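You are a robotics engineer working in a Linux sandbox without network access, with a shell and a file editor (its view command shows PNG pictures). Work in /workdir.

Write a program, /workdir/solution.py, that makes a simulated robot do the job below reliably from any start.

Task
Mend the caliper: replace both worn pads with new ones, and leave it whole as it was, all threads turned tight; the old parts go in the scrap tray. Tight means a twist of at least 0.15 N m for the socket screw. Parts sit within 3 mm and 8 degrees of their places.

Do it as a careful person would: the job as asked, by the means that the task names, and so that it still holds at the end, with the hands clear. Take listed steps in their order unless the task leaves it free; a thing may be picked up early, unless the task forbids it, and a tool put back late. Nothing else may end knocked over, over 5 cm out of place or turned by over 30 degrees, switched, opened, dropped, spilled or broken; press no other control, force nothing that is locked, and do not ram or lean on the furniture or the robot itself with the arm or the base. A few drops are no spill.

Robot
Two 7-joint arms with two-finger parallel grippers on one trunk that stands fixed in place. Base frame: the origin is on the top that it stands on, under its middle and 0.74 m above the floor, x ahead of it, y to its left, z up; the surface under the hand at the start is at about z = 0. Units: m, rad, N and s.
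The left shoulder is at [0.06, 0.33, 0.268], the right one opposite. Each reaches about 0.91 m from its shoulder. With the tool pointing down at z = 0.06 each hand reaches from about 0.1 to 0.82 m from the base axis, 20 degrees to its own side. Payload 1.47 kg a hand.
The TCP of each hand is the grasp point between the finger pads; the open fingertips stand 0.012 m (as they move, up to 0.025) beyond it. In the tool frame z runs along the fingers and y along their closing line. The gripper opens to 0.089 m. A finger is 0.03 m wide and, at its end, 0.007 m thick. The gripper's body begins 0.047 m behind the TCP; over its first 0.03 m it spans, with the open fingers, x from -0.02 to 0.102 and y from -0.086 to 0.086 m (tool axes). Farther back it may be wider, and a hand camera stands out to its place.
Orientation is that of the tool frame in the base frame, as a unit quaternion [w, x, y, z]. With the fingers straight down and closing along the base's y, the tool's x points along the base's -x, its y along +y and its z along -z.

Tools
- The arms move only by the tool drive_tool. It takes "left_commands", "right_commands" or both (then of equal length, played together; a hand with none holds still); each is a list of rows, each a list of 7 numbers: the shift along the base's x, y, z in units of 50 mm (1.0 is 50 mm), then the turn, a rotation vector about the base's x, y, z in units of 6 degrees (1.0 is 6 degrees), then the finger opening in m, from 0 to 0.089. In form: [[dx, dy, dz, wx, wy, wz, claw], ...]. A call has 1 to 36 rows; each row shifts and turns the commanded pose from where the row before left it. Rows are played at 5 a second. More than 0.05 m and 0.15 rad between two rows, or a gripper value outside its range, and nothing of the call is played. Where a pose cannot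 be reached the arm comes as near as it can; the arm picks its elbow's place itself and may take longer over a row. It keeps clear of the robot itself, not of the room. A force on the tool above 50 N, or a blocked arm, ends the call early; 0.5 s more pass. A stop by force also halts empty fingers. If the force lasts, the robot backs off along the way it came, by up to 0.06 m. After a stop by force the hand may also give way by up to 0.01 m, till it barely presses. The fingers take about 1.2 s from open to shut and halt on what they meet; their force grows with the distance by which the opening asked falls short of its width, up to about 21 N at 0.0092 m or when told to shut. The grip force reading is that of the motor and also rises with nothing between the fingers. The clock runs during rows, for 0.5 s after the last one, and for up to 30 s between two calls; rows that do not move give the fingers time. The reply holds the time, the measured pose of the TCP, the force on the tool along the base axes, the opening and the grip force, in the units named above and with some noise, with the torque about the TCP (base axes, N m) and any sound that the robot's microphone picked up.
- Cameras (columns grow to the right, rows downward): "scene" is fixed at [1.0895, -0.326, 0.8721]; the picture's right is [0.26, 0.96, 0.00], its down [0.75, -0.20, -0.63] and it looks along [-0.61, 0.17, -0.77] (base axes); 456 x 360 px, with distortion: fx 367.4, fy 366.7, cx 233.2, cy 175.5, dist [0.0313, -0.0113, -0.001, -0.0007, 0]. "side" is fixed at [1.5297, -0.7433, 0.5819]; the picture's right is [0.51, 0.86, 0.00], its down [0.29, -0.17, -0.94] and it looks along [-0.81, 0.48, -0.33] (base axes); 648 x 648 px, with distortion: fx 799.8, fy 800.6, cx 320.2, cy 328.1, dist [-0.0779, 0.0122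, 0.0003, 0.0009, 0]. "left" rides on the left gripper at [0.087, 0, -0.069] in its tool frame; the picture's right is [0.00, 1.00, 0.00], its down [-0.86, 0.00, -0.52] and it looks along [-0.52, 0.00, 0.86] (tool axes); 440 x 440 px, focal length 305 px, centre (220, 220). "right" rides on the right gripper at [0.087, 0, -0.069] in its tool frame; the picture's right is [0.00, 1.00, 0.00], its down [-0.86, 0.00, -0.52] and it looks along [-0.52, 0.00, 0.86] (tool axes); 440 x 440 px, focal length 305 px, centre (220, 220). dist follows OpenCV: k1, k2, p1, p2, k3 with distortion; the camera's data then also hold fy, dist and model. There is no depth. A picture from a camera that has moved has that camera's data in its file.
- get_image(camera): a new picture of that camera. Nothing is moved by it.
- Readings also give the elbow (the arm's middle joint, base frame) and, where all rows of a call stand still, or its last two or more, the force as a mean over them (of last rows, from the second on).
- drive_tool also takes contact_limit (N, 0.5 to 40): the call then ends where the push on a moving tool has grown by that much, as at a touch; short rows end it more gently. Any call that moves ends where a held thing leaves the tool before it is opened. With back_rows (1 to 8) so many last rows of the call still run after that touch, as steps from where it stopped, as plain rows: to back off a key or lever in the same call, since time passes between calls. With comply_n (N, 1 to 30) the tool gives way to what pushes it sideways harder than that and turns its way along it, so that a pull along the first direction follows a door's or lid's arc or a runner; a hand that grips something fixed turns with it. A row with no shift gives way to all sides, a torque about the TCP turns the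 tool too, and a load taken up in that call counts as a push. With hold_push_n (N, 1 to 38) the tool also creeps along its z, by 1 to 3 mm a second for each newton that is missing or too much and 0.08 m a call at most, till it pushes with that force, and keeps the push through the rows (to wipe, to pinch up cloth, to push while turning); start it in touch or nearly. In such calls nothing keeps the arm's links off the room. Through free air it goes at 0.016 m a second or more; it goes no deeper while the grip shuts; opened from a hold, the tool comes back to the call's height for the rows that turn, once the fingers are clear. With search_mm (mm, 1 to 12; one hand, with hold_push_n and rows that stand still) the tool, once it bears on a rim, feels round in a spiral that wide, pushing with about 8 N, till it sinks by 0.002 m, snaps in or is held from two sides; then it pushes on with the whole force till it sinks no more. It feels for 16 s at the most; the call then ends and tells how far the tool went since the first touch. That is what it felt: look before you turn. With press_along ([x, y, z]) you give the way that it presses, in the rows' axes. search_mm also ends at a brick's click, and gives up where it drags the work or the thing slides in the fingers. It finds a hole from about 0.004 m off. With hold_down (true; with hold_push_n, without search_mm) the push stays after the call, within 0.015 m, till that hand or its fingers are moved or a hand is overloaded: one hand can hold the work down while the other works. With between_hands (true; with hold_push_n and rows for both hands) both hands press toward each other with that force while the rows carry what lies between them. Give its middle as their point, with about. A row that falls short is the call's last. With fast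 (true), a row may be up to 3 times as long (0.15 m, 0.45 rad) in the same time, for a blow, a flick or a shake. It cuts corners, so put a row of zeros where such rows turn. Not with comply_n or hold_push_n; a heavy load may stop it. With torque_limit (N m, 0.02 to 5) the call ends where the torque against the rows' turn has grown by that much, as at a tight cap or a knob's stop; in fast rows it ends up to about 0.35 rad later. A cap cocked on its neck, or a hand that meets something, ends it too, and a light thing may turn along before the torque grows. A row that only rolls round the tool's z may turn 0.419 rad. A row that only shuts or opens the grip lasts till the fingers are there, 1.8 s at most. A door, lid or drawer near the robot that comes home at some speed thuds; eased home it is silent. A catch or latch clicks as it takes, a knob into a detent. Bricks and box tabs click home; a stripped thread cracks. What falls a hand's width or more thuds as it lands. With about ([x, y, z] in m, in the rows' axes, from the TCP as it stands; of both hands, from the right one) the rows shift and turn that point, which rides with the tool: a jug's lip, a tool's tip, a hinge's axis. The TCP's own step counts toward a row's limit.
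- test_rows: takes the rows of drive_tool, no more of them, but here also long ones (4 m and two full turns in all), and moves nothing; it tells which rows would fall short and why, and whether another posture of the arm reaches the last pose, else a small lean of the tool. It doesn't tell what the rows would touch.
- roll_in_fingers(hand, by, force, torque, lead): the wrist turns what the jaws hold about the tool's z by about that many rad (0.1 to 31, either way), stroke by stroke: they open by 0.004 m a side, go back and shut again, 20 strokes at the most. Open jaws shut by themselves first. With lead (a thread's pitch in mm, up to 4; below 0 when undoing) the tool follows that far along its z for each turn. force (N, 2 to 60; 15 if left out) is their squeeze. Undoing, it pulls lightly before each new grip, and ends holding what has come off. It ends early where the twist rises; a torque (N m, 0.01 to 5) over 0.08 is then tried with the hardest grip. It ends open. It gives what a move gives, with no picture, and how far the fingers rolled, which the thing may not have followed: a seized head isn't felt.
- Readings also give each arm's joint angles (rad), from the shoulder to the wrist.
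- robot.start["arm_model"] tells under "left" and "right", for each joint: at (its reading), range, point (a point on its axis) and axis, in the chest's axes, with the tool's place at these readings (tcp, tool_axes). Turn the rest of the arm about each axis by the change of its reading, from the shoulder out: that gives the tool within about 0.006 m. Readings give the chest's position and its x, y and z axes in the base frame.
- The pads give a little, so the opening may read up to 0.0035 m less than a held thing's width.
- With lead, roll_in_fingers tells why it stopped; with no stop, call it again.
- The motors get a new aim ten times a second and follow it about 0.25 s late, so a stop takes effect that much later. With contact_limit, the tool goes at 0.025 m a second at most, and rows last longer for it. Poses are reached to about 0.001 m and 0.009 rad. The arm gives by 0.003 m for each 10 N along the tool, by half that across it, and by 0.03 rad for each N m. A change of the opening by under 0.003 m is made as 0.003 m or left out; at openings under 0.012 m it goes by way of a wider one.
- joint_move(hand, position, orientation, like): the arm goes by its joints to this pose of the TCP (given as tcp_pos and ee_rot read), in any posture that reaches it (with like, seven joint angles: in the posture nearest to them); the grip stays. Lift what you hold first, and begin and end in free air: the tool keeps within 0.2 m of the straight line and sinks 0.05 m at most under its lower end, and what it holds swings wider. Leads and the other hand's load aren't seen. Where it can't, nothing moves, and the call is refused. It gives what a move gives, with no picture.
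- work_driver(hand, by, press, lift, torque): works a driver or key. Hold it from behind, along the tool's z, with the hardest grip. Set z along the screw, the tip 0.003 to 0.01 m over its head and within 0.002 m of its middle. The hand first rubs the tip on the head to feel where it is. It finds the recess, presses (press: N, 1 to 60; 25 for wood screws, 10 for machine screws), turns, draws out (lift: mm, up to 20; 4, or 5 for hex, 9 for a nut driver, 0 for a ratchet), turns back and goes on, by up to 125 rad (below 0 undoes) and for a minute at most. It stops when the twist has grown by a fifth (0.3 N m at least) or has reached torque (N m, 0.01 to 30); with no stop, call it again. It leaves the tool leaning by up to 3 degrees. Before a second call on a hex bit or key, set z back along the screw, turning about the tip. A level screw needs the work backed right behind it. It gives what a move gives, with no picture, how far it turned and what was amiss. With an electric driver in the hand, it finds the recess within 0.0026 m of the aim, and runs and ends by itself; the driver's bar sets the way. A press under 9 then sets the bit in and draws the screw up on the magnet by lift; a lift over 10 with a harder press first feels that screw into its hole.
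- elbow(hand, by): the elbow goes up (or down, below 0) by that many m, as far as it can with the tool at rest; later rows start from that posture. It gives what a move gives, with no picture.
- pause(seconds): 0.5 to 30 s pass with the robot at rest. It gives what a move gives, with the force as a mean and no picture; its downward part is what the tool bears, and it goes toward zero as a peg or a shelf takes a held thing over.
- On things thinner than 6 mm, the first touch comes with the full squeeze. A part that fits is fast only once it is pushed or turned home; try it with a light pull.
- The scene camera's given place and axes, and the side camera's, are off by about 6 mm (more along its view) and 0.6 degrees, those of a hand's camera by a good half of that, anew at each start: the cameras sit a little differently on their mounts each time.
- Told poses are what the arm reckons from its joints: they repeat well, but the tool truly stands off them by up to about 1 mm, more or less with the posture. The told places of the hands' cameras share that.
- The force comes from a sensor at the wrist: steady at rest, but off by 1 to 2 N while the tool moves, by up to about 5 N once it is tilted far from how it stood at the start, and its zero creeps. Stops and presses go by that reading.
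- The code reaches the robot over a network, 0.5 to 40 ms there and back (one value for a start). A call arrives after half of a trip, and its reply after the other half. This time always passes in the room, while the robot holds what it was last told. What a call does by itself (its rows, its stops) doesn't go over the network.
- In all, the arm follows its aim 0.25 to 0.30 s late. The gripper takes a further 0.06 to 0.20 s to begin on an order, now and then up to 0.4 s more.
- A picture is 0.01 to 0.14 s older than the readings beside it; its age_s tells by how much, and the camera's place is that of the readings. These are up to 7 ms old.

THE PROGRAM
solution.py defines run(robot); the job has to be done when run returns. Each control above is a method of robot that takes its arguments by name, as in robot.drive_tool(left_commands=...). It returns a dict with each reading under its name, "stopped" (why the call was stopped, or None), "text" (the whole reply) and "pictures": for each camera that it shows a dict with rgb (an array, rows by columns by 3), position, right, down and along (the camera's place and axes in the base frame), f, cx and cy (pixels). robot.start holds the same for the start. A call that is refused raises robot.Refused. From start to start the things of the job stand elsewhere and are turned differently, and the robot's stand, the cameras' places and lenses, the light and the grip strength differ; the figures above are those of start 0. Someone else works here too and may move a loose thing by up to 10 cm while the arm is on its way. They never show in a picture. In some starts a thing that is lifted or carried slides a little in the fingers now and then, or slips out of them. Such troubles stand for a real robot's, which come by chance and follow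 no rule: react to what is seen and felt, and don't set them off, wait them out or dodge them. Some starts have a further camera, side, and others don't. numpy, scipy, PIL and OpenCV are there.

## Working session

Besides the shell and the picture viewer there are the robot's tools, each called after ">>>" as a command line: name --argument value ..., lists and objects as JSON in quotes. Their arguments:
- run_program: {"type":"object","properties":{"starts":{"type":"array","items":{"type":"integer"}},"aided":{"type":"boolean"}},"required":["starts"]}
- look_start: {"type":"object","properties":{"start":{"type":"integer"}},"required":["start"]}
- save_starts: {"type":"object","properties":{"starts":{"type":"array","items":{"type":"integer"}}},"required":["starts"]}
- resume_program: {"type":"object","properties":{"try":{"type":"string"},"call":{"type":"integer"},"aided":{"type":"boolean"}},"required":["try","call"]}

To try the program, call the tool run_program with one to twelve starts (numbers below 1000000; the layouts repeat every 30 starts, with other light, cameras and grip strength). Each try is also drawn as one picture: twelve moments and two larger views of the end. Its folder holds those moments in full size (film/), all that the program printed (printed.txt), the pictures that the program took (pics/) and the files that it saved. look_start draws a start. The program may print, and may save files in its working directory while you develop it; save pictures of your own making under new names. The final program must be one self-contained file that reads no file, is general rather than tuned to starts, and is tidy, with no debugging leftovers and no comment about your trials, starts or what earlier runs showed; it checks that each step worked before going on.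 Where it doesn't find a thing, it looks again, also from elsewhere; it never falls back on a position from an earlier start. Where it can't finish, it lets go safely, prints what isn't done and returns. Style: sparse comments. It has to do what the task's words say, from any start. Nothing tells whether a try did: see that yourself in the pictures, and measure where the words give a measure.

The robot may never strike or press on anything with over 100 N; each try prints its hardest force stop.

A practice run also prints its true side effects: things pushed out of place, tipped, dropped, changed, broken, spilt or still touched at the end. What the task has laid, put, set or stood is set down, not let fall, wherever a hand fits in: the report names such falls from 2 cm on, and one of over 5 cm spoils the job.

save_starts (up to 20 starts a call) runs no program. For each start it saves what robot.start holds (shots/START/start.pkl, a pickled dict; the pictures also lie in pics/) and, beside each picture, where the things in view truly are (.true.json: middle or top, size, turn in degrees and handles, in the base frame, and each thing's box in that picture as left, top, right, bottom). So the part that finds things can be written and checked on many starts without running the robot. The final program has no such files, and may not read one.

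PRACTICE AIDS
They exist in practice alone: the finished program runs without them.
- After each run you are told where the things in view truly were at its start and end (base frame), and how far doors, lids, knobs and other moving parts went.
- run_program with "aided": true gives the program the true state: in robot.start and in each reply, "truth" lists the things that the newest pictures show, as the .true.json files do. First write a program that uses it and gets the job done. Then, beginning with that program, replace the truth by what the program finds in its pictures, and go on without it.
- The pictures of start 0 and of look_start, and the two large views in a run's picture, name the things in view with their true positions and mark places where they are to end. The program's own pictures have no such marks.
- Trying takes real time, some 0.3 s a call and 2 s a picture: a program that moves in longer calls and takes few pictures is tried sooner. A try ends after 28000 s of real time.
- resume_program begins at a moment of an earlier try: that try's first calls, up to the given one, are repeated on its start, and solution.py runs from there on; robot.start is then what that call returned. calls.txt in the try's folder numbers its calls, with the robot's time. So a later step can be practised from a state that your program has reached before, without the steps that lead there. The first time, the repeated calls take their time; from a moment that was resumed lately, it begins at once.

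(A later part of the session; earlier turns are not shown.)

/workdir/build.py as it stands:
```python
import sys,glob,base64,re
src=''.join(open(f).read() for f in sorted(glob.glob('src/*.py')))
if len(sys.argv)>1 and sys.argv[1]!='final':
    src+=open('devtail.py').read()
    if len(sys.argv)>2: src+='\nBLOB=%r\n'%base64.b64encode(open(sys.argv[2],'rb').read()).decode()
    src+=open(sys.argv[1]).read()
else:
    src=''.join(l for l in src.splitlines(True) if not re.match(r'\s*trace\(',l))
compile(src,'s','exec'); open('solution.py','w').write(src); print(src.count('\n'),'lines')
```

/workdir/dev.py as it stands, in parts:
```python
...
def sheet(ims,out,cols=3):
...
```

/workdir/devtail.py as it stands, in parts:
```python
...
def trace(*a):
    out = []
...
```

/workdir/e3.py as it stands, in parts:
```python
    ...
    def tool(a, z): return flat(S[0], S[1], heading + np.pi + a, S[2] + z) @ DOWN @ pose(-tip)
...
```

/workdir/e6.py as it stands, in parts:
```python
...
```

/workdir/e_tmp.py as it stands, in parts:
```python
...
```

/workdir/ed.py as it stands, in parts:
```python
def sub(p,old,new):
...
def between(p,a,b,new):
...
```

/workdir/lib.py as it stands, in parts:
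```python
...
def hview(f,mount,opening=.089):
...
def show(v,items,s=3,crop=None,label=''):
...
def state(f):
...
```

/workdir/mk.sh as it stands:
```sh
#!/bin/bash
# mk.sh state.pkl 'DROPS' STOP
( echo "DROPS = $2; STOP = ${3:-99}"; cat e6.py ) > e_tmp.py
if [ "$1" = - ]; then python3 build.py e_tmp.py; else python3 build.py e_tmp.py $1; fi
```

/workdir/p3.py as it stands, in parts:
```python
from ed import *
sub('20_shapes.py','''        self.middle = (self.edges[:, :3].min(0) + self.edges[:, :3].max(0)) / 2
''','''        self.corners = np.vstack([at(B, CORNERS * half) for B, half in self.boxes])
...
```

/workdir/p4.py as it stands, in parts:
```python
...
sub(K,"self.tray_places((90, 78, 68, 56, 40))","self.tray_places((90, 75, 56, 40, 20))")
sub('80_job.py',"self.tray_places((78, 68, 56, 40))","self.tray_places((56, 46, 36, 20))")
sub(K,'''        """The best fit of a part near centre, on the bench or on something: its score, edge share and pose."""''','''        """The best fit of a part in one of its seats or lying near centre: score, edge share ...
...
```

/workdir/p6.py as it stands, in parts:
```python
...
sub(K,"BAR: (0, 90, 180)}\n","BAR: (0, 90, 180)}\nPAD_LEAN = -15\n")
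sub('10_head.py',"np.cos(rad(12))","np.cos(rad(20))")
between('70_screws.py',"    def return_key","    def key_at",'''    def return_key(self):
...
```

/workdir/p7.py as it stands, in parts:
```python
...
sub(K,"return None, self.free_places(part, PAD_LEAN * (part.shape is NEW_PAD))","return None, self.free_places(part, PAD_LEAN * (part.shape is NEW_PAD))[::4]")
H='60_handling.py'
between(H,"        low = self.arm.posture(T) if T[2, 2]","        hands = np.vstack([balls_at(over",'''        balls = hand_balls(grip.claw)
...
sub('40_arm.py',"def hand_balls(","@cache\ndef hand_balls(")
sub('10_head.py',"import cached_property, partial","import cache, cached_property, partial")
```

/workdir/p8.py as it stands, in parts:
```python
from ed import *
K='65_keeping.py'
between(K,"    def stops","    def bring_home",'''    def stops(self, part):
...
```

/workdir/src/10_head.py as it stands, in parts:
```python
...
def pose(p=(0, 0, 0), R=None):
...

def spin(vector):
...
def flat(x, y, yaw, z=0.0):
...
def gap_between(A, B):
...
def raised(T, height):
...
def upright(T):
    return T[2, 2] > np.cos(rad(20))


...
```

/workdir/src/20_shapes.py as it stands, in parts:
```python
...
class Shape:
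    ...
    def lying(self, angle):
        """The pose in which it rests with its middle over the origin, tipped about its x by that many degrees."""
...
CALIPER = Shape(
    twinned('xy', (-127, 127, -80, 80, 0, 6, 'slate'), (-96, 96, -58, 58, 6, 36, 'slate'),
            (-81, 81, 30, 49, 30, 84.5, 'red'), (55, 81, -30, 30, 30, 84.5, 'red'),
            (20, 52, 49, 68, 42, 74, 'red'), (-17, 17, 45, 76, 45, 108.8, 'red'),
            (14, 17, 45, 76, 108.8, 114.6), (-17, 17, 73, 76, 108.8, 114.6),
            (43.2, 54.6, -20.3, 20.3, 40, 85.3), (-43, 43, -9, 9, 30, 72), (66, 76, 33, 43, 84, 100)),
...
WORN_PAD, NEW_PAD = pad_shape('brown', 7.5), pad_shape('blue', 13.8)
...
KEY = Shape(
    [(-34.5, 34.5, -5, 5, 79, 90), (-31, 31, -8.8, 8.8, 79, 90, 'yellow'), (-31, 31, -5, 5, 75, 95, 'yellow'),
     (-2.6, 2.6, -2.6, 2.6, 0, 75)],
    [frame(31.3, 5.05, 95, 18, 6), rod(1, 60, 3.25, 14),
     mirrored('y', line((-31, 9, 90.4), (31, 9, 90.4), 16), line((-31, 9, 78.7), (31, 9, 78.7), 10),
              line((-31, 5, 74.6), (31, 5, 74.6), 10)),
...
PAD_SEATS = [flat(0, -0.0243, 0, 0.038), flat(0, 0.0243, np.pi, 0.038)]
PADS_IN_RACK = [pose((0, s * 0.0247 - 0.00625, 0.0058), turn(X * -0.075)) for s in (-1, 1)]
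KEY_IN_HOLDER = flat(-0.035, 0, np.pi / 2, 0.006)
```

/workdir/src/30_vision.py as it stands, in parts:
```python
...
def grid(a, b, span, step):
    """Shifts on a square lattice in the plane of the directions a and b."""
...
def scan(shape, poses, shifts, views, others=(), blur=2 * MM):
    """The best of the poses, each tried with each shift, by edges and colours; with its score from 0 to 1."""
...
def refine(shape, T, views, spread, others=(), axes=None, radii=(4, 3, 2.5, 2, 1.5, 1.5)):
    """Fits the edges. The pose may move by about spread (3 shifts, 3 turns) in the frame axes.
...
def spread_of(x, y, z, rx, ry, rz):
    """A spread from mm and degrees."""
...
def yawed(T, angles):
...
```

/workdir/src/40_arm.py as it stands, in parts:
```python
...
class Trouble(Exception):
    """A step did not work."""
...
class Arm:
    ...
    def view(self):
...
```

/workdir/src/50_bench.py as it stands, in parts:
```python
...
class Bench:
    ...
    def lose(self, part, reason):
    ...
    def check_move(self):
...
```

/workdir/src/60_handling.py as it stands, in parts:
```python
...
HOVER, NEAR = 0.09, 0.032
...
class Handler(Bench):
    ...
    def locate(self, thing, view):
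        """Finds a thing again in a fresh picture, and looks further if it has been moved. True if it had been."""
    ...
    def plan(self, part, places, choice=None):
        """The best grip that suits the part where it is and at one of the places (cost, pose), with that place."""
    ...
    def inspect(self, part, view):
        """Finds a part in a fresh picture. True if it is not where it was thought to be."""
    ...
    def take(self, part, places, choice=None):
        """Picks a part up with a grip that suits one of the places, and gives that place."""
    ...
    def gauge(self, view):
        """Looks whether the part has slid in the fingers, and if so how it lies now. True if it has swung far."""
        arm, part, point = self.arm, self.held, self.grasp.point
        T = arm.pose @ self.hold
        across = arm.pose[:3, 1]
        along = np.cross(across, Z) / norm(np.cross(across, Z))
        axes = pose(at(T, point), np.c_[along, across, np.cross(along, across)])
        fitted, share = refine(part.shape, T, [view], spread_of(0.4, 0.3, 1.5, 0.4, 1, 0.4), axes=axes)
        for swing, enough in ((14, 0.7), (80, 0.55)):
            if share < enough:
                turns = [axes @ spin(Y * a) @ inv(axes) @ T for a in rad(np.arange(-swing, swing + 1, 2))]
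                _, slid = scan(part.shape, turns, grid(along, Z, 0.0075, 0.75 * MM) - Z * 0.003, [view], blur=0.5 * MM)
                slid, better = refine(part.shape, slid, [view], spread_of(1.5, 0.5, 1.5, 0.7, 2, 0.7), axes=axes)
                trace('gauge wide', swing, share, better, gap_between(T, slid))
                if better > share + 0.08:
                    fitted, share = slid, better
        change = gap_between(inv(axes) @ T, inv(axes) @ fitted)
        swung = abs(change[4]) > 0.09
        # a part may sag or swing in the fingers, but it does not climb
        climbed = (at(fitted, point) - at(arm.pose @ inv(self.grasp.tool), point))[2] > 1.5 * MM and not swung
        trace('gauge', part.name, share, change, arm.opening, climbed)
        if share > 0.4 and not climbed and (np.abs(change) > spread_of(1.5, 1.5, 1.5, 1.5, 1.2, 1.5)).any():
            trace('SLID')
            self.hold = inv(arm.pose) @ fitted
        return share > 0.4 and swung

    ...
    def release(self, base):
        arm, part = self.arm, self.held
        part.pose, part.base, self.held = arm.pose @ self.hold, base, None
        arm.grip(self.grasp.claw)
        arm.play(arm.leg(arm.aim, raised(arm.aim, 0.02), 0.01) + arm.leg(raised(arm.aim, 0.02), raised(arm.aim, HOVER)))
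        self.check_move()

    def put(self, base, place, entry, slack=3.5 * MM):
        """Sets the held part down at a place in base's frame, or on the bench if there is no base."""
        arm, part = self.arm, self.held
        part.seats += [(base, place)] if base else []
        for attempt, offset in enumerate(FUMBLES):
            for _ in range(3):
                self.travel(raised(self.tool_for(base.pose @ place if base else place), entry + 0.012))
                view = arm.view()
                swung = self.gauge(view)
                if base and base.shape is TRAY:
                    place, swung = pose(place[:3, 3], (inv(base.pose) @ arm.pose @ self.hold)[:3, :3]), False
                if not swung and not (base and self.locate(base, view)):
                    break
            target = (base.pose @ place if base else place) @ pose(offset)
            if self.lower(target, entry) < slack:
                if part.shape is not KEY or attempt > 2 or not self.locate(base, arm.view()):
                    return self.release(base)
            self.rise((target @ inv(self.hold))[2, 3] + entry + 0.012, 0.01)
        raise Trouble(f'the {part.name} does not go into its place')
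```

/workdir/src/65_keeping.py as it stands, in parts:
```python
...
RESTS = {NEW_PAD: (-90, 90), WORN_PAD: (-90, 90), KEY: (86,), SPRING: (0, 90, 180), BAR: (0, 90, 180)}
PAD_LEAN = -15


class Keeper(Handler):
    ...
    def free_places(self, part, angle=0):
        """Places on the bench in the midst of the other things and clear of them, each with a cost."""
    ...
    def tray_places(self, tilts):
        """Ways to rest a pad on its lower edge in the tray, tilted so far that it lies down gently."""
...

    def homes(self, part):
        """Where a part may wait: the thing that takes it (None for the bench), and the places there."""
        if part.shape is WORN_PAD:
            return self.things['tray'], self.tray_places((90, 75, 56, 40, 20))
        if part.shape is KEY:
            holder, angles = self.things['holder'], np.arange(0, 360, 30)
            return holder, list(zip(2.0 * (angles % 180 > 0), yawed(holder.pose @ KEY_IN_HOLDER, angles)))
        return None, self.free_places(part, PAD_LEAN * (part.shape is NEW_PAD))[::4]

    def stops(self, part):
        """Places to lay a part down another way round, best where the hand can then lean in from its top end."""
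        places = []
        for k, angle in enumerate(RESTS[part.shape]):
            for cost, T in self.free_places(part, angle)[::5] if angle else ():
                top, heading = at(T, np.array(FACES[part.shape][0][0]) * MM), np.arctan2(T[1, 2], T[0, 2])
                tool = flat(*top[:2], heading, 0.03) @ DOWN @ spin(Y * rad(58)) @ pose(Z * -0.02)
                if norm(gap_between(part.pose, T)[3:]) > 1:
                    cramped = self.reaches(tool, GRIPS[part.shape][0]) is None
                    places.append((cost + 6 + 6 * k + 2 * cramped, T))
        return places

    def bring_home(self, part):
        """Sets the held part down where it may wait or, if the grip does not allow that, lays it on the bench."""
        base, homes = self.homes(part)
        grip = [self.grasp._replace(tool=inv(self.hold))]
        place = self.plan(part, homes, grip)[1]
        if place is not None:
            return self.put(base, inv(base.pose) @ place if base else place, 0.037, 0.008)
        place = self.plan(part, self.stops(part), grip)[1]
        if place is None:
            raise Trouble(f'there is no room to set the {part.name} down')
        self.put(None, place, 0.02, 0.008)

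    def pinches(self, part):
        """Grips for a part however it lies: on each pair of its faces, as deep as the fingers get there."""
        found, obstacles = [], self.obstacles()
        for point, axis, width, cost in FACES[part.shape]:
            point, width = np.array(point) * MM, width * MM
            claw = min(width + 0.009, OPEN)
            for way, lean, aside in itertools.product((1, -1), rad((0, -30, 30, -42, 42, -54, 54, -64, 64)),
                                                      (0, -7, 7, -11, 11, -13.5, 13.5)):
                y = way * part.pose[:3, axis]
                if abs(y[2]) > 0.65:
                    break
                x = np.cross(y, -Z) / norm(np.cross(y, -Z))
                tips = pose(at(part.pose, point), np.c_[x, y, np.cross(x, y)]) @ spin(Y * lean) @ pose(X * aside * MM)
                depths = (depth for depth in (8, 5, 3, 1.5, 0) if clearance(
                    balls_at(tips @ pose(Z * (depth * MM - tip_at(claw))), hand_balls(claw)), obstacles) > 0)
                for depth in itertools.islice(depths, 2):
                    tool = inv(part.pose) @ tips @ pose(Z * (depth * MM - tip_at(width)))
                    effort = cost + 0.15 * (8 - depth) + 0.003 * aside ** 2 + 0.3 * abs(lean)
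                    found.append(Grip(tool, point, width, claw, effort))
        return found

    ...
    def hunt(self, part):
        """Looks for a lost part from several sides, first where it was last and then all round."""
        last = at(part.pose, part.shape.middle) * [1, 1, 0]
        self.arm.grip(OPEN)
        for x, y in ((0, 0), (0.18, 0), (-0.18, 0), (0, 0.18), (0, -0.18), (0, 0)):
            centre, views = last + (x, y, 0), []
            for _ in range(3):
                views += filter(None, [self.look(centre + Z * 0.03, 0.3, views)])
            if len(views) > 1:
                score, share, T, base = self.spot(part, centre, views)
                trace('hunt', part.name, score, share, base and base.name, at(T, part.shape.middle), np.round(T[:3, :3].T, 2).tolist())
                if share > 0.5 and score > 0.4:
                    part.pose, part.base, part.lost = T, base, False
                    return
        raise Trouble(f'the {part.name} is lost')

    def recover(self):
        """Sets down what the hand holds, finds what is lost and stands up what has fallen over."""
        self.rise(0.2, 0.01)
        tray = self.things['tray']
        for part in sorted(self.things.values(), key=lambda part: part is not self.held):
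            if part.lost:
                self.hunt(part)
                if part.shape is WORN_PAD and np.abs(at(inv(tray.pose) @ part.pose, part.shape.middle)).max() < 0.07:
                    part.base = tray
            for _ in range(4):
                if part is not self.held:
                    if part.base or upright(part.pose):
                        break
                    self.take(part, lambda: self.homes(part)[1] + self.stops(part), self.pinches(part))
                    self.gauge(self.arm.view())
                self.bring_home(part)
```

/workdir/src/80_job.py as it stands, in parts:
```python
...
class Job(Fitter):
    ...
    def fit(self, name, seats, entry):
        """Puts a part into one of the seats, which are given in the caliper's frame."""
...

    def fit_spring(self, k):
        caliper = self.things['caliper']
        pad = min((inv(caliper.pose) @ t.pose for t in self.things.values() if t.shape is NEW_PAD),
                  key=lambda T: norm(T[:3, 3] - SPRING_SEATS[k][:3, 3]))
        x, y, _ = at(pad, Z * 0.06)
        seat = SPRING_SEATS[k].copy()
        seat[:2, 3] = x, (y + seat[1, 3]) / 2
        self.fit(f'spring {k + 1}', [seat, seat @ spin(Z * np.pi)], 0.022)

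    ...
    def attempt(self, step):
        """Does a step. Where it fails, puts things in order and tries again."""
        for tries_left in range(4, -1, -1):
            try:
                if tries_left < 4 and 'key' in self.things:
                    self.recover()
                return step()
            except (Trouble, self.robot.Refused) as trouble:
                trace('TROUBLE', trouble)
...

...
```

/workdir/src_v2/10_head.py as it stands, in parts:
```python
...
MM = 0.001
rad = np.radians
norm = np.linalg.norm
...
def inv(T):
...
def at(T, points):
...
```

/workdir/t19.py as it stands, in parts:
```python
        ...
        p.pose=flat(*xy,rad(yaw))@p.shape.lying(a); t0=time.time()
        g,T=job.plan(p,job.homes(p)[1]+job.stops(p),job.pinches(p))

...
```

```bash
cd /workdir && head -3 runs/022_start112/calls.txt; tail -2 runs/022_start112/calls.txt; ./mk.sh runs/022_start112/state_305.pkl '{8:[0.5],9:[0.3],10:[0.5],11:[0.7]}' 13
cat > lg.sh <<'EOF'
#!/bin/bash
# condensed log
grep -v -e '> stopped.*TOUCH' -e '   drawn' -e 'TRUE \(leaflet\|brake cal\|pad holder\|scrap tray\|key holder\)' runs/$1/printed.txt | sed -E 's/ \[0\.[0-9]+, 0\.[0-9]+, 0\.[0-9]+\]$//; s/stopped in row [0-9]+ \(\w+ hand\): TOUCHu/T/; s/  +/ /g' | cut -c1-${2:-170}
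EOF
chmod +x lg.sh
```

```text
1 1.0 s drive_tool
2 2.4 s drive_tool
3 5.3 s joint_move
563 841.7 s get_image
564 841.7 s get_image
1777 lines
```

>>> resume_program --try "022_start112" --call 305 --aided true

```text
start 112: the program ran to its end; ended at 778 s after 179 calls; force stops 0; side effects: none; picture: runs/023_start112/film.png
truly, at the start (base frame, m): new brake pad middle [0.063, -0.182, 0.04], turned -38.0 degrees; pad spring middle [0.266, -0.441, 0.099], turned -45.0 degrees; new brake pad middle [0.093, -0.143, 0.04], turned -38.0 degrees; pad spring middle [0.3, -0.407, 0.099], turned -45.0 degrees; retaining bar middle [0.283, -0.424, 0.119], turned -45.0 degrees; socket screw middle [0.242, -0.465, 0.114], turned -45.0 degrees; socket screw middle [0.324, -0.383, 0.114], turned -45.0 degrees; worn pad middle [0.267, -0.44, 0.072], turned -45.0 degrees; worn pad middle [0.299, -0.408, 0.072], turned 135.0 degrees; scrap tray top [0.59, -0.604, 0.004], turned -11.0 degrees; leaflet middle [0.531, -0.115, 0.133], turned -35.0 degrees; hex key middle [0.138, -0.045, 0.054], turned 74.0 degrees; brake caliper middle [0.283, -0.424, 0.072], turned -45.0 degrees
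truly, at the end (base frame, m): new brake pad middle [0.542, -0.383, 0.008], turned 85.0 degrees; pad spring middle [0.317, -0.186, 0.009], turned -100.0 degrees; new brake pad middle [0.093, -0.143, 0.04], turned -38.0 degrees; pad spring middle [0.443, -0.385, 0.009], turned -45.0 degrees; retaining bar middle [0.423, -0.284, 0.01], turned -75.0 degrees; socket screw middle [0.367, -0.3, 0.014], turned -37.0 degrees; socket screw middle [0.479, -0.269, 0.014], turned 110.0 degrees; worn pad middle [0.582, -0.643, 0.009], turned 170.0 degrees; worn pad middle [0.596, -0.574, 0.009], turned 169.0 degrees; scrap tray top [0.59, -0.604, 0.004], turned -11.0 degrees; leaflet middle [0.531, -0.115, 0.133], turned -35.0 degrees; scrap tray middle [0.59, -0.604, 0.015], turned -11.0 degrees; brake caliper middle [0.283, -0.424, 0.072], turned -45.0 degrees
 0.9]
[459 746s] locate new pad 1 0.6535 [-0.  -0.7 -0.2 -0.4  0.4 -0.9]
[461 750s] gripped 0.0299 [-0.7  0.3  1.   1.2 -4.9  1.4] [-0.95 -0.17  3.06]
[464 753s]      TRUE new brake pad [0.528, -0.383, 0.077] 85.0 [0.104, 0.016, 0.068]
[464 753s] gauge wide 14 0.2432 0.3367 [ -3.   -0.1 -23.6  21.1 258.1  -7.6]
[464 753s] gauge wide 80 0.3367 0.7549 [-17.9   1.4 -46.3  58.  820.6   6. ]
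[464 753s] gauge new pad 1 0.7549 [  18.     0.4  -46.3    6.6 -822.7   -1. ] 0.0299 False
[464 753s] SLID
[466 755s]      TRUE new brake pad [0.562, -0.385, 0.081] 85.0 [0.104, 0.016, 0.068]
[466 755s] gauge new pad 1 0.79 [  2.4  -0.3  -0.4  -2.4 -39.4  -4.1] 0.0299 False
[466 755s] SLID
[470 763s]   <drive_tool> stopped in row 23 (right hand): TOUCH
[470 763s] lowered new pad 1 -0.0007 stopped in row 23 (right hand): TOUCHu [-0.3 -0.2 -1.7] [ 0.  -0.2 -0.7  0.1 -2.  -0.7]
[472 766s] take new pad 1 0.03 [ 0.  0. -1.] [ 0.3001 -0.4069  0.0379]
[474 767s]      TRUE new brake pad [0.542, -0.383, 0.008] 85.0 [0.104, 0.016, 0.068]
[474 767s] locate new pad 1 0.2098 [ 0.5 -0.3 -0.   0.3  0.3 13.1]
[474 767s] searched new pad 1 0.2752 [-26.5   0.4   0.   -0.1  -0.   74.7]
[477 771s] searched new pad 1 0.3419 [-3.  -0.5 -0.  -0.1  1.1  0.8]
[479 776s] searched new pad 1 0.4323 [  -20.5     1.9     0.     -1.2    -1.  -3133.7]
[481 778s] searched new pad 1 0.4097 [ -22.9    2.4    0.    -0.4    0.7 3128. ]
[481 778s] TROUBLE the new pad 1 is not where it was
Traceback (most recent call last):
  File "solution.py", line 1754, in dev_run
    trace('=====', k, name); _LAST['step'] = k; job.attempt(step); save_state(job, k + 1)
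                                                ~~~~~~~~~~~^^^^^^
  File "solution.py", line 1664, in attempt
    return step()
  File "solution.py", line 1635, in fit_pad
    self.fit(pad.name, seats, 0.054)
    ~~~~~~~~^^^^^^^^^^^^^^^^^^^^^^^^
  File "solution.py", line 1620, in fit
    place = self.take(part, lambda: [(0, caliper.pose @ seat) for seat in seats])
  File "solution.py", line 1111, in take
    if self.inspect(part, arm.view()):
       ~~~~~~~~~~~~^^^^^^^^^^^^^^^^^^
  File "solution.py", line 1087, in inspect
    return self.locate(part, view)
           ~~~~~~~~~~~^^^^^^^^^^^^
  File "solution.py", line 1036, in locate
    self.lose(thing, 'is not where it was')
    ~~~~~~~~~^^^^^^^^^^^^^^^^^^^^^^^^^^^^^^
  File "solution.py", line 843, in lose
    raise Trouble(f'the {part.name} {reason}')
<run_path>.Trouble: the new pad 1 is not where it was
```

```bash
cd /workdir && ./lg.sh 023_start112 | sed -n '18,75p'
```

```text
[320 532s] FORCED DROP new pad 1 [ 0.2234 -0.245 0.1333]
[321 533s] <drive_tool> heard: thud
[322 535s] TROUBLE the new pad 1 has slipped out of the fingers
[325 538s] TRUE new brake pad [0.235, -0.191, 0.008] -4.0
[325 538s] TRUE pad spring [0.317, -0.186, 0.009] -100.0
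[330 547s] spot new pad 1 [0.22, 0.67, 0.55, 0.65, 0.5] [(0.52, 0.21), (0.74, 0.91), (0.62, 0.6), (0.65, 0.69), (0.5, 0.45), (0.26, 0.27)]
[330 547s] hunt new pad 1 0.7376 0.9074 None [ 0.2351 -0.1916 0.0083] [[1.0, -0.07, -0.0], [-0.01, -0.04, -1.0], [0.07, 1.0, -0.04]]
[330 547s] take new pad 1 0.03 [ 0. 0.88 -0.47] [ 0.5685 -0.4033 0.0007]
[333 556s] locate new pad 1 0.6176 [-0.4 -0.6 -0.6 -0.2 -0.3 -0.3]
[335 558s] locate new pad 1 0.6829 [ 0. -0.6 -0.1 1. -0. -3.6]
[338 564s] gripped 0.0299 [ 0.1 -0.1 0.4 2.4 0.8 0.3] [0.38 0.44 3.97]
[341 566s] TRUE new brake pad [0.235, -0.181, 0.078] -4.0
[341 566s] gauge wide 14 0.4318 0.4579 [ 0.1 1.1 -20. 217.9 -17.1 -0.4]
[341 566s] gauge wide 80 0.4318 0.5763 [ -0. 3.5 -29.9 409.3 -33.2 -0.5]
[341 566s] gauge new pad 1 0.5763 [ -3.5 -0.3 -29.9 3.8 410.6 -0.5] 0.0299 False
[341 566s] SLID
[344 570s] TRUE new brake pad [0.572, -0.386, 0.087] -94.0
[344 570s] gauge wide 14 0.563 0.6167 [ 2.5 0. 5.7 0. -10.4 3. ]
[344 570s] gauge new pad 1 0.563 [-0.5 -0.1 -1.1 -0.7 6.2 2.3] 0.0299 False
[347 576s] lowered new pad 1 -0.0032 None [-0.3 -0.4 -2.2] [ 0.4 -0.1 -3.2 0.6 -0.5 2.3]
[349 579s] take new pad 1 0.03 [ 0. 0. -1.] [ 0.2652 -0.4419 0.0378]
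[351 581s] TRUE new brake pad [0.613, -0.388, 0.008] -94.0
[351 581s] locate new pad 1 0.0725 [ 8.4 7.3 0. -0. -0.1 3.2]
[351 581s] searched new pad 1 0.2021 [ 66.3 -37.9 -0. -0. 0.1 683.3]
[354 585s] searched new pad 1 0.3117 [ 36.5 -3.3 0.1 -0.9 1.8 -25. ]
[356 591s] searched new pad 1 0.2154 [ 51.8 -2.9 -0. -0.9 0.1 -103.8]
[358 593s] searched new pad 1 0.2267 [ 74.9 -7.6 0. 0. 0.1 2899.1]
[358 593s] TROUBLE the new pad 1 is not where it was
[365 601s] spot new pad 1 [0.2, 0.77, 0.26, 0.7, 0.25] [(0.41, 0.27), (0.78, 0.89), (0.29, 0.73), (0.66, 0.73), (0.23, 0.56), (0.1, 0.0)]
[365 601s] hunt new pad 1 0.7774 0.8945 None [ 0.6136 -0.3884 0.0071] [[-0.07, -1.0, 0.0], [0.03, -0.0, -1.0], [1.0, -0.07, 0.03]]
[365 601s] take new pad 1 0.068 [-0. 1. -0.] [ 0.5849 -0.3904 0.0138]
[368 608s] locate new pad 1 0.704 [ 0.1 -0.2 0.4 -0.9 -0.1 1.3]
[370 610s] locate new pad 1 0.8095 [-0.1 0.5 0.6 -1.1 1.2 0.7]
[373 614s] gripped 0.068 [-0.2 0.5 0.6 0.4 1.3 -3.2] [-0.62 -0.78 1.75]
[376 617s] TRUE new brake pad [0.612, -0.388, 0.098] -94.0
[376 617s] gauge new pad 1 0.8295 [ -0.4 -0.1 0.7 -14.3 -0.6 2. ] 0.068 False
[378 620s] TRUE new brake pad [0.583, -0.425, 0.04] 176.0
[378 620s] gauge new pad 1 0.7841 [ -0.6 0. 0.6 -15.2 1.8 -0.4] 0.068 False
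[383 629s] lowered new pad 1 0.0002 T [-0.6 -0.5 -1.3] [-0.1 0. 0.2 -1.9 2.9 -4.1]
[385 631s] take new pad 1 0.03 [ 0. 0.44 -0.9 ] [ 0.5555 -0.3781 0.0007]
[388 639s] TRUE new brake pad [0.583, -0.425, 0.008] 176.0
[388 639s] locate new pad 1 0.7179 [ 1.2 -0.2 -0.3 0.2 -0. 0.8]
[390 640s] locate new pad 1 0.7033 [-0. -0.3 -0.3 0.1 -0.3 0.4]
[393 645s] gripped 0.0299 [ 0.6 0.6 -0.4 0.9 1.8 1.2] [-0.21 -0.41 0.72]
[396 648s] TRUE new brake pad [0.582, -0.433, 0.082] 176.0
[396 648s] gauge wide 14 0.1333 0.2444 [ 0.6 4.3 -10.6 -22.2 -1. -2.3]
[396 648s] gauge wide 80 0.2444 0.8043 [ -0.8 -13.2 -38.2 -698.1 44.5 0.6]
[396 648s] gauge new pad 1 0.8043 [ 13.3 0.4 -38.2 4.8 -699.4 -4.5] 0.0299 False
[396 648s] SLID
[399 653s] TRUE new brake pad [0.543, -0.364, 0.081] 86.0
[399 653s] gauge new pad 1 0.8043 [ 0.5 -0.2 -0.5 -2.5 -7.6 -1.8] 0.0299 False
[404 662s] lowered new pad 1 -0.0002 T [-0.6 -0.6 -1.6] [ 0.3 -1.9 -0.2 -1.7 2. 1.1]
[406 665s] take new pad 1 0.03 [ 0. 0. -1.] [ 0.3001 -0.4069 0.0379]
[408 666s] TRUE new brake pad [0.52, -0.365, 0.008] 86.0
[408 666s] locate new pad 1 0.2657 [ 0.2 1.6 0. -0.2 0.5 37.2]
[408 666s] searched new pad 1 0.2617 [-28.4 -1.6 -0.1 0.7 0.1 -78.3]
[411 670s] searched new pad 1 0.2774 [-8.4 0.3 0. -0.6 -0.7 42.2]
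[413 675s] searched new pad 1 0.4645 [ -21.2 2. -0. 0.6 1. 3141.2]
```

```bash
cd /workdir && ls runs/023_start112/pics | grep png | sed -n '1,16p' | tr '\n' ' '; cat dev.py | head -50; cat mont.py
```

```text
349_right.png 352_right.png 354_right.png 369_right.png 373_right.png 375_right.png 378_right.png 380_right.png 386_right.png 389_right.png 397_right.png 400_right.png 402_right.png 404_right.png 407_right.png 409_right.png import json,glob,pickle,numpy as np,cv2
from PIL import Image
def loadpic(f):
    d=json.load(open(f[:-4]+'.json'))
    d={k:(np.array(v) if isinstance(v,list) else v) for k,v in d.items()}
    d['rgb']=np.array(Image.open(f).convert('RGB')); return d
def sheet(ims,out,cols=3):
    h=max(i.shape[0] for i in ims);w=max(i.shape[1] for i in ims)
    M=np.zeros((h*((len(ims)+cols-1)//cols),w*min(cols,len(ims)),3),np.uint8)
    for k,i in enumerate(ims): M[(k//cols)*h:(k//cols)*h+i.shape[0],(k%cols)*w:(k%cols)*w+i.shape[1]]=i
    Image.fromarray(M).save(out)
def overlay(rgb,uv,ok=None,s=2,crop=None,label=''):
    im=cv2.resize(rgb,None,fx=s,fy=s,interpolation=cv2.INTER_CUBIC)
    for i,p in enumerate(uv):
        if np.all(np.abs(p)<2000):
            cv2.circle(im,(int(round(((p[0]+.5)*s-.5)*8)),int(round(((p[1]+.5)*s-.5)*8))),8,(0,255,0) if ok is None or ok[i] else (255,0,255),-1,cv2.LINE_AA,3)
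    if crop is not None:
        x0,y0,x1,y1=[int(c*s) for c in crop]; im=im[max(y0,0):y1,max(x0,0):x1].copy()
    cv2.putText(im,label,(3,14),0,0.5,(0,255,255),1)
    return im
import sys
from PIL import Image, ImageDraw
def mont(files,out,cols=3,scale=1.5,crop=None):
    ims=[Image.open(f).convert('RGB') for f in files]
    if crop: ims=[i.crop(crop) for i in ims]
    ims=[i.resize((int(i.width*scale),int(i.height*scale)),Image.LANCZOS) for i in ims]
    w=max(i.width for i in ims);h=max(i.height for i in ims)
    M=Image.new('RGB',(w*min(cols,len(ims)),h*((len(ims)+cols-1)//cols)))
    for i,im in enumerate(ims):
        ImageDraw.Draw(im).text((3,3),files[i].split('/')[-1],fill=(0,255,0))
        M.paste(im,((i%cols)*w,(i//cols)*h))
    M.save(out)
if __name__=='__main__':
    mont(sys.argv[4:],sys.argv[1],int(sys.argv[2]),float(sys.argv[3]))
```

```bash
cd /workdir && ls runs/023_start112/pics | grep png | tr '\n' ' '; grep -n get_image runs/023_start112/calls.txt | sed -n '/^3[0-9][0-9]:/p' | tr '\n' ' '
```

```text
349_right.png 352_right.png 354_right.png 369_right.png 373_right.png 375_right.png 378_right.png 380_right.png 386_right.png 389_right.png 397_right.png 400_right.png 402_right.png 404_right.png 407_right.png 409_right.png 411_right.png 415_right.png 417_right.png 423_right.png 425_right.png 435_right.png 438_right.png 444_right.png 447_right.png 456_right.png 459_right.png 462_right.png 464_right.png 467_right.png 469_right.png 471_right.png 474_right.png 476_right.png 481_right.png 483_right.png 490_right.png 493_right.png 495_right.png 497_right.png 500_right.png 502_right.png 504_right.png 507_right.png 509_right.png 515_right.png 517_right.png 525_right.png 528_right.png 530_right.png 532_right.png 533_right.png 534_scene.png 535_side.png 305:305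 512.9 s get_image 308:308 518.0 s get_image 310:310 519.1 s get_image 325:325 538.5 s get_image 328:328 542.3 s get_image 330:330 547.4 s get_image 333:333 556.5 s get_image 335:335 557.5 s get_image 341:341 566.4 s get_image 344:344 569.5 s get_image 351:351 581.0 s get_image 354:354 585.1 s get_image 356:356 590.7 s get_image 358:358 592.8 s get_image 361:361 595.8 s get_image 363:363 598.3 s get_image 365:365 601.4 s get_image 368:368 608.5 s get_image 370:370 609.5 s get_image 376:376 617.1 s get_image 378:378 620.0 s get_image 388:388 639.3 s get_image 390:390 640.3 s get_image 396:396 647.5 s get_image 399:399 653.3 s get_image 
```

```bash
cd /workdir && P=runs/023_start112/pics; python3 mont.py v/a.png 4 0.8 $P/378_right.png $P/380_right.png $P/386_right.png $P/389_right.png $P/435_right.png $P/438_right.png $P/444_right.png $P/447_right.png
```

```text
(no output)
```

View /workdir/v/a.png

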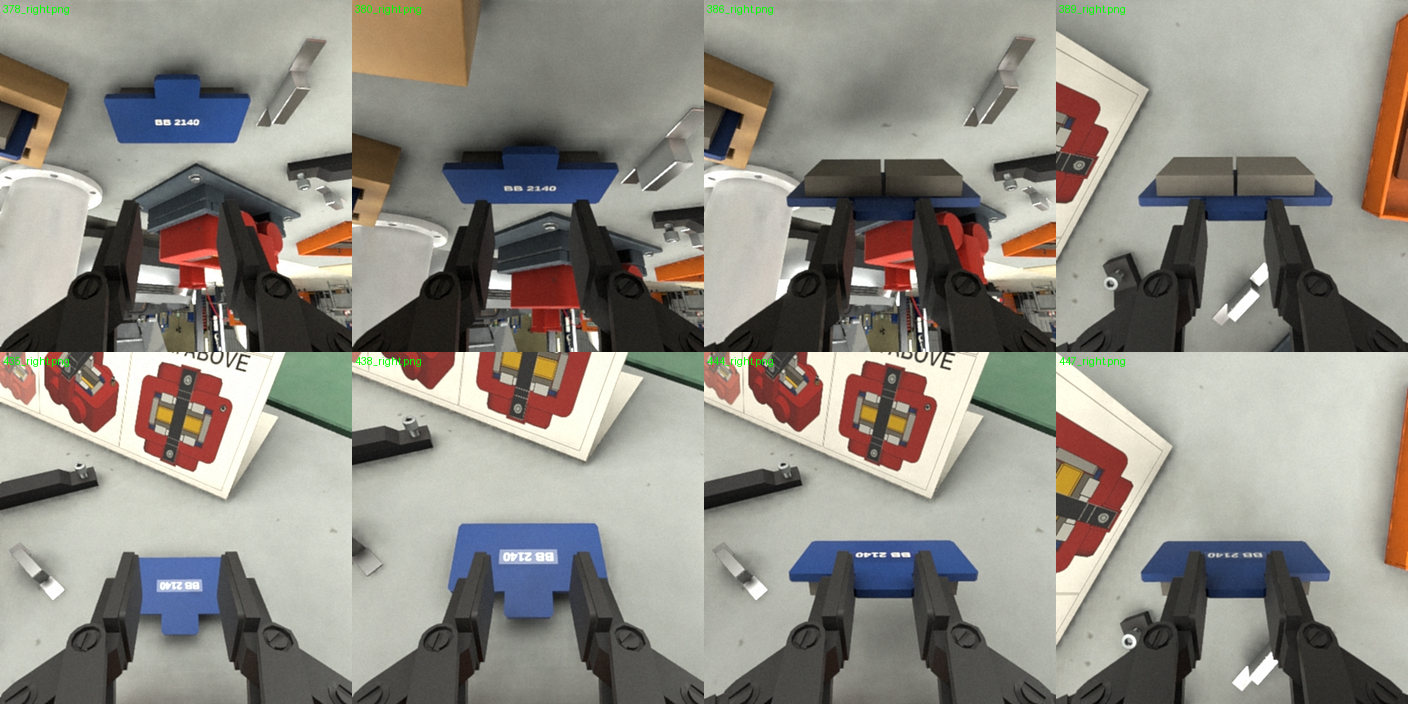

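```bash
cd /workdir && cat > t20.py <<'EOF'
from t16 import *
st=state('runs/022_start112/state_305.pkl')
v=hview('runs/023_start112/pics/386_right.png',st['mount'],0.03)
P=flat(0.235,-0.191,rad(-4))@NEW_PAD.lying(-90); T=raised(P,0.09); point=Z*0.061
across=v.tool[:3,1]; along=np.cross(across,Z)/norm(np.cross(across,Z))
axes=pose(at(T,point),np.c_[along,across,np.cross(along,across)])
ims=[]
for a in range(0,70,4):
    t=axes@spin(Y*rad(a))@inv(axes)@T
    s,S=scan(NEW_PAD,[t],grid(along,Z,0.0075,0.75*MM)-Z*0.003,[v],blur=.5*MM)
    F,sh=refine(NEW_PAD,S,[v],spread_of(1.5,.5,1.5,.7,2,.7),axes=axes)
    s2=scan(NEW_PAD,[F],np.zeros((1,3)),[v],blur=.5*MM)[0]
    print(a,round(s,2),round(sh,2),round(s2,2),np.round((at(F,point)-at(T,point))*1000,1),round(np.degrees(norm(gap_between(T,F)[3:]))),np.round(at(F,NEW_PAD.middle),3))
    if a in (24,44): ims.append(show(v,[(NEW_PAD,F)],2,(60,130,380,330)))
sheet(ims,'v/a.png',2)
EOF
python3 t20.py
```

```text
0 0.31 0.49 0.36 [-0.2 -0.6 -9.8] 2 [ 0.235 -0.191  0.087]
4 0.4 0.42 0.38 [ -0.6  -2.8 -10.8] 3 [ 0.234 -0.193  0.086]
8 0.42 0.4 0.45 [ -0.8  -4.5 -10.6] 9 [ 0.234 -0.194  0.084]
12 0.47 0.45 0.49 [-0.2 -1.6 -8.9] 11 [ 0.235 -0.191  0.084]
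16 0.5 0.39 0.43 [ -0.4  -7.9 -10.6] 17 [ 0.235 -0.196  0.08 ]
20 0.6 0.56 0.65 [-0.3 -6.4 -9.3] 21 [ 0.235 -0.193  0.079]
24 0.66 0.54 0.65 [ 0.2  0.8 -6.1] 23 [ 0.236 -0.186  0.082]
28 0.54 0.62 0.51 [ 0.   1.9 -4.5] 29 [ 0.236 -0.183  0.081]
32 0.49 0.59 0.51 [ 0.1 -2.3 -6.2] 30 [ 0.236 -0.187  0.079]
36 0.45 0.43 0.46 [-0.4 -1.3 -4.6] 36 [ 0.236 -0.184  0.079]
40 0.48 0.68 0.54 [-0.6  0.1 -2.6] 44 [ 0.235 -0.18   0.078]
44 0.56 0.75 0.55 [-0.7 -0.9 -3. ] 44 [ 0.235 -0.18   0.078]
48 0.49 0.73 0.57 [-0.9 -1.7 -3.2] 45 [ 0.235 -0.181  0.078]
52 0.46 0.47 0.48 [-0.9 -4.  -3.8] 49 [ 0.235 -0.182  0.076]
56 0.37 0.26 0.35 [-0.5 -7.3 -2.7] 61 [ 0.236 -0.179  0.075]
60 0.36 0.28 0.33 [-0.8 -6.1 -2.2] 62 [ 0.236 -0.178  0.075]
64 0.32 0.25 0.32 [-0.7 -7.1 -2.5] 62 [ 0.236 -0.179  0.075]
68 0.31 0.18 0.3 [-0.3 -4.7 -0.6] 68 [ 0.236 -0.174  0.076]
```

View /workdir/v/a.png

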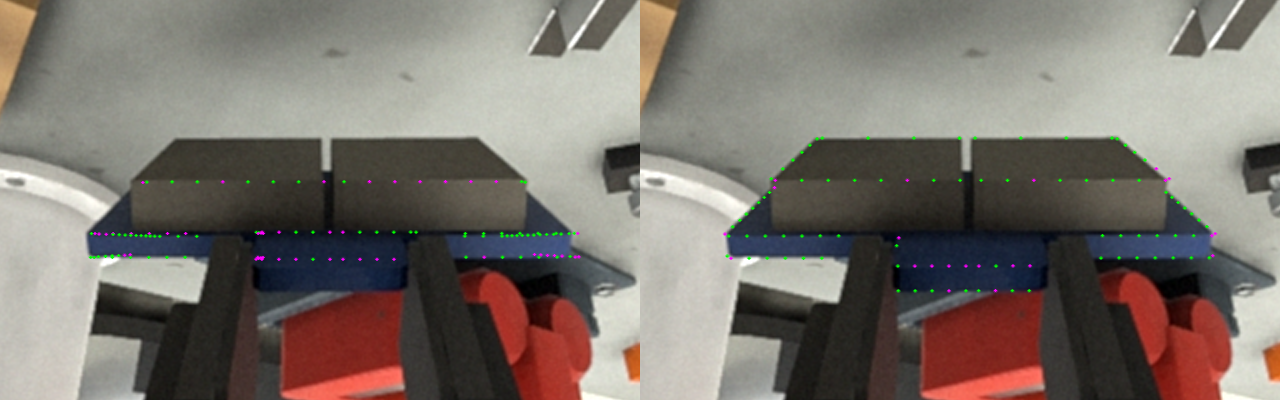

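```bash
cd /workdir && cat > p9.py <<'EOF'
from ed import *
H='60_handling.py'
between(H,"        for swing, enough in ((14, 0.7)","        change = gap_between(inv(axes)",'''        to_beat = share + 0.08
        for swing in sorted(range(-80, 81, 4), key=abs):
            if share > np.interp(abs(swing), (0, 12, 16), (0.72, 0.72, 0.66)) - 0.1 * (abs(swing) > 12 and to_beat > share + 0.06):
                break
            _, slid = scan(part.shape, [axes @ spin(Y * rad(swing)) @ inv(axes) @ T],
                           grid(along, Z, 0.0075, 0.75 * MM) - Z * 0.003, [view], blur=0.5 * MM)
            slid, better = refine(part.shape, slid, [view], spread_of(1.5, 0.5, 1.5, 0.7, 2, 0.7), axes=axes)
            if better > to_beat:
                trace('gauge wide', swing, share, better, gap_between(T, slid))
                fitted, share, to_beat = slid, better, better + 0.03
''')
sub(H,"""            if share > np.interp(abs(swing), (0, 12, 16), (0.72, 0.72, 0.66)) - 0.1 * (abs(swing) > 12 and to_beat > share + 0.06):
""","""            if share > (0.72 if abs(swing) <= 12 else 0.64):
""")
K='65_keeping.py'
between(K,"    def homes","    def stops",'''    def pad_seats(self, pad, base, seats):
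        """Those of the seats in base that hold no other pad."""
        pads = [t for t in self.things.values() if t.shape in (NEW_PAD, WORN_PAD) and t is not pad and t.base is base]
        return [seat for seat in seats if all(norm((base.pose @ seat - t.pose)[:3, 3]) > 0.025 for t in pads)]

    def homes(self, part):
        """Where a part may wait: places (cost, pose) by the thing that takes it there, or None for the bench."""
        caliper, tray, holder, rack = (self.things[name] for name in ('caliper', 'tray', 'holder', 'rack'))
        if part.shape is WORN_PAD:
            return {tray: self.tray_places((90, 75, 56, 40, 20))}
        if part.shape is KEY:
            angles = np.arange(0, 360, 30)
            return {holder: list(zip(2.0 * (angles % 180 > 0), yawed(holder.pose @ KEY_IN_HOLDER, angles)))}
        if part.shape is NEW_PAD:
            slots = PADS_IN_RACK + [spin(Z * np.pi) @ T for T in PADS_IN_RACK]
            return {base: [(0, base.pose @ T) for T in self.pad_seats(part, base, seats)]
                    for base, seats in ((caliper, NEW_PAD_SEATS), (rack, slots))}
        return {None: self.free_places(part)[::4]}

''')
between(K,"    def bring_home","    def pinches",'''    def bring_home(self, part):
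        """Sets the held part down where it may wait or, if the grip does not allow that, on the bench."""
        grip = [self.grasp._replace(tool=inv(self.hold))]
        for base, places in self.homes(part).items():
            place = self.plan(part, places, grip)[1]
            if place is not None:
                entry = 0.054 if base and base.shape is CALIPER else 0.037
                return self.put(base, inv(base.pose) @ place if base else place, entry, 0.008)
        place = self.plan(part, self.stops(part) + self.stands(part, 30), grip)[1]
        if place is None:
            raise Trouble(f'there is no room to set the {part.name} down')
        self.put(None, place, 0.02, 0.008)
        if part.shape in (NEW_PAD, WORN_PAD, KEY) and place[2, 2] > 0.3:
            self.lose(part, 'had to be left to topple')

''')
sub(K,"    def bring_home",'''    def stands(self, part, cost):
        """Places to hold a part on the bench more or less on end."""
        return [(cost + more + abs(angle) / 90, T) for angle in (0, -45, 45) for more, T in self.free_places(part, angle)[::8]]

    def bring_home''')
sub(K,"PAD_LEAN = -15\n","")
sub(K,"""                    self.take(part, lambda: self.homes(part)[1] + self.stops(part), self.pinches(part))
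""","""                    # a pad swings down in the fingers, so any grip that could stand it up will do
                    swings = self.free_places(part)[::8] if part.shape is NEW_PAD else []
                    self.take(part, lambda: sum(self.homes(part).values(), self.stops(part) + swings), self.pinches(part))
""")
sub('10_head.py',"np.cos(rad(20))","np.cos(rad(12))")
sub('20_shapes.py',"PADS_IN_RACK =","NEW_PAD_SEATS = [T @ pose(Y * -0.4 * MM) for T in PAD_SEATS]\nPADS_IN_RACK =")
J='80_job.py'
between(J,"        for _ in range(3):\n            place = self.take(part, lambda: [(0, caliper","    def fit_spring",'''        for tries_left in range(3, -1, -1):
            if part.base is caliper:
                misses = [gap_between(caliper.pose @ seat, part.pose) for seat in seats]
                trace('fitted', name, min(misses, key=norm))
                if any(norm(miss[:3]) < 2.6 * MM and norm(miss[3:]) < rad(6) for miss in misses):
                    return
            if tries_left:
                place = self.take(part, lambda: [(0, caliper.pose @ seat) for seat in seats])
                self.put(caliper, min(seats, key=lambda seat: norm(gap_between(caliper.pose @ seat, place))), entry)
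        raise Trouble(f'the {name} does not sit right')

    def fit_pad(self, k):
        pad = self.things[f'new pad {k + 1}']
        self.fit(pad.name, self.pad_seats(pad, self.things['caliper'], NEW_PAD_SEATS), 0.054)

''')
sub(H,'''                if part.shape is not KEY or attempt > 2 or not self.locate(base, arm.view()):
                    return self.release(base)
''','''                if part.shape is not KEY or attempt > 2 or not self.locate(base, arm.view()):
                    self.release(base)
                    return base and base.shape is CALIPER and self.inspect(part, arm.view())
''')
EOF
python3 p9.py; sed -n '/    def put(/,$p' src/60_handling.py
```

```text
    def put(self, base, place, entry, slack=3.5 * MM):
        """Sets the held part down at a place in base's frame, or on the bench if there is no base."""
        arm, part = self.arm, self.held
        part.seats += [(base, place)] if base else []
        for attempt, offset in enumerate(FUMBLES):
            for _ in range(3):
                self.travel(raised(self.tool_for(base.pose @ place if base else place), entry + 0.012))
                view = arm.view()
                swung = self.gauge(view)
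                if base and base.shape is TRAY:
                    place, swung = pose(place[:3, 3], (inv(base.pose) @ arm.pose @ self.hold)[:3, :3]), False
                if not swung and not (base and self.locate(base, view)):
                    break
            target = (base.pose @ place if base else place) @ pose(offset)
            if self.lower(target, entry) < slack:
                if part.shape is not KEY or attempt > 2 or not self.locate(base, arm.view()):
                    self.release(base)
                    return base and base.shape is CALIPER and self.inspect(part, arm.view())
            self.rise((target @ inv(self.hold))[2, 3] + entry + 0.012, 0.01)
        raise Trouble(f'the {part.name} does not go into its place')
```

```bash
cd /workdir && cat > p10.py <<'EOF'
from ed import *
H='60_handling.py'
sub(H,'''                    self.release(base)
                    return base and base.shape is CALIPER and self.inspect(part, arm.view())
''','''                    return self.release(base)
''')
sub(H,'''raised(arm.aim, HOVER)))
        self.check_move()
''','''raised(arm.aim, HOVER)))
        self.check_move()
        if base and base.shape is CALIPER:
            self.inspect(part, arm.view())
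''')
K='65_keeping.py'
between(K,"    def stands","    def bring_home","")
between(K,"        place = self.plan(part, self.stops(part) + self.stands","    def pinches",'''        stop = self.plan(part, self.stops(part), grip)[1]
        if stop is not None:
            return self.put(None, stop, 0.02, 0.008)
        for angle in (-60, 60, -30, 30, 0):
            place = self.plan(part, self.free_places(part, angle)[::4], grip)[1]
            if place is not None:
                self.put(None, place, 0.02, 0.008)
                self.lose(part, 'had to be left to tip over')
        raise Trouble(f'there is no room to set the {part.name} down')

''')
sub('80_job.py',"for tries_left in range(4, -1, -1):\n            try:\n                if tries_left < 4 and","for tries_left in range(7, -1, -1):\n            try:\n                if tries_left < 7 and")
EOF
python3 p10.py; sed -i 's/job.homes(p)\[1\]+job.stops(p)/sum(job.homes(p).values(),job.stops(p))/g' t19.py; ./mk.sh runs/022_start112/state_305.pkl '{8:[0.5],9:[0.3],10:[0.5],11:[0.7]}' 13; python3 mock.py 22 3 | cut -c1-300
```

```text
1796 lines
 (guessed tray 0.34)22 OK 5s cpu key w18 lean0->0 tilt0|sweep 300|sweep 300|key w18 lean0->0 tilt0|bar w24 lean0->0 tilt0|spring1 w35 lean0->0 tilt0|spring2 w35 lean0->0 tilt0|wornpad1 w30 lean10->46 tilt56|wornpad2 w30 lean0->56 tilt56|newpad1 w30 lean20->20 tilt0|newpad2 w30 lean10->10 tilt0|sprin
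 (guessed holder 0.02)3 OK 6s cpu jointjump [-1.5  0.4  1.  -0.   0.5 -0.1 -0.5]|key w18 lean0->0 tilt0|sweep 300|sweep 300|key w18 lean0->0 tilt0|bar w24 lean0->0 tilt0|spring1 w35 lean0->0 tilt0|spring2 w35 lean0->0 tilt0|wornpad1 w30 lean10->46 tilt56|wornpad2 w30 lean10->46 tilt56|newpad1 w30 le
```

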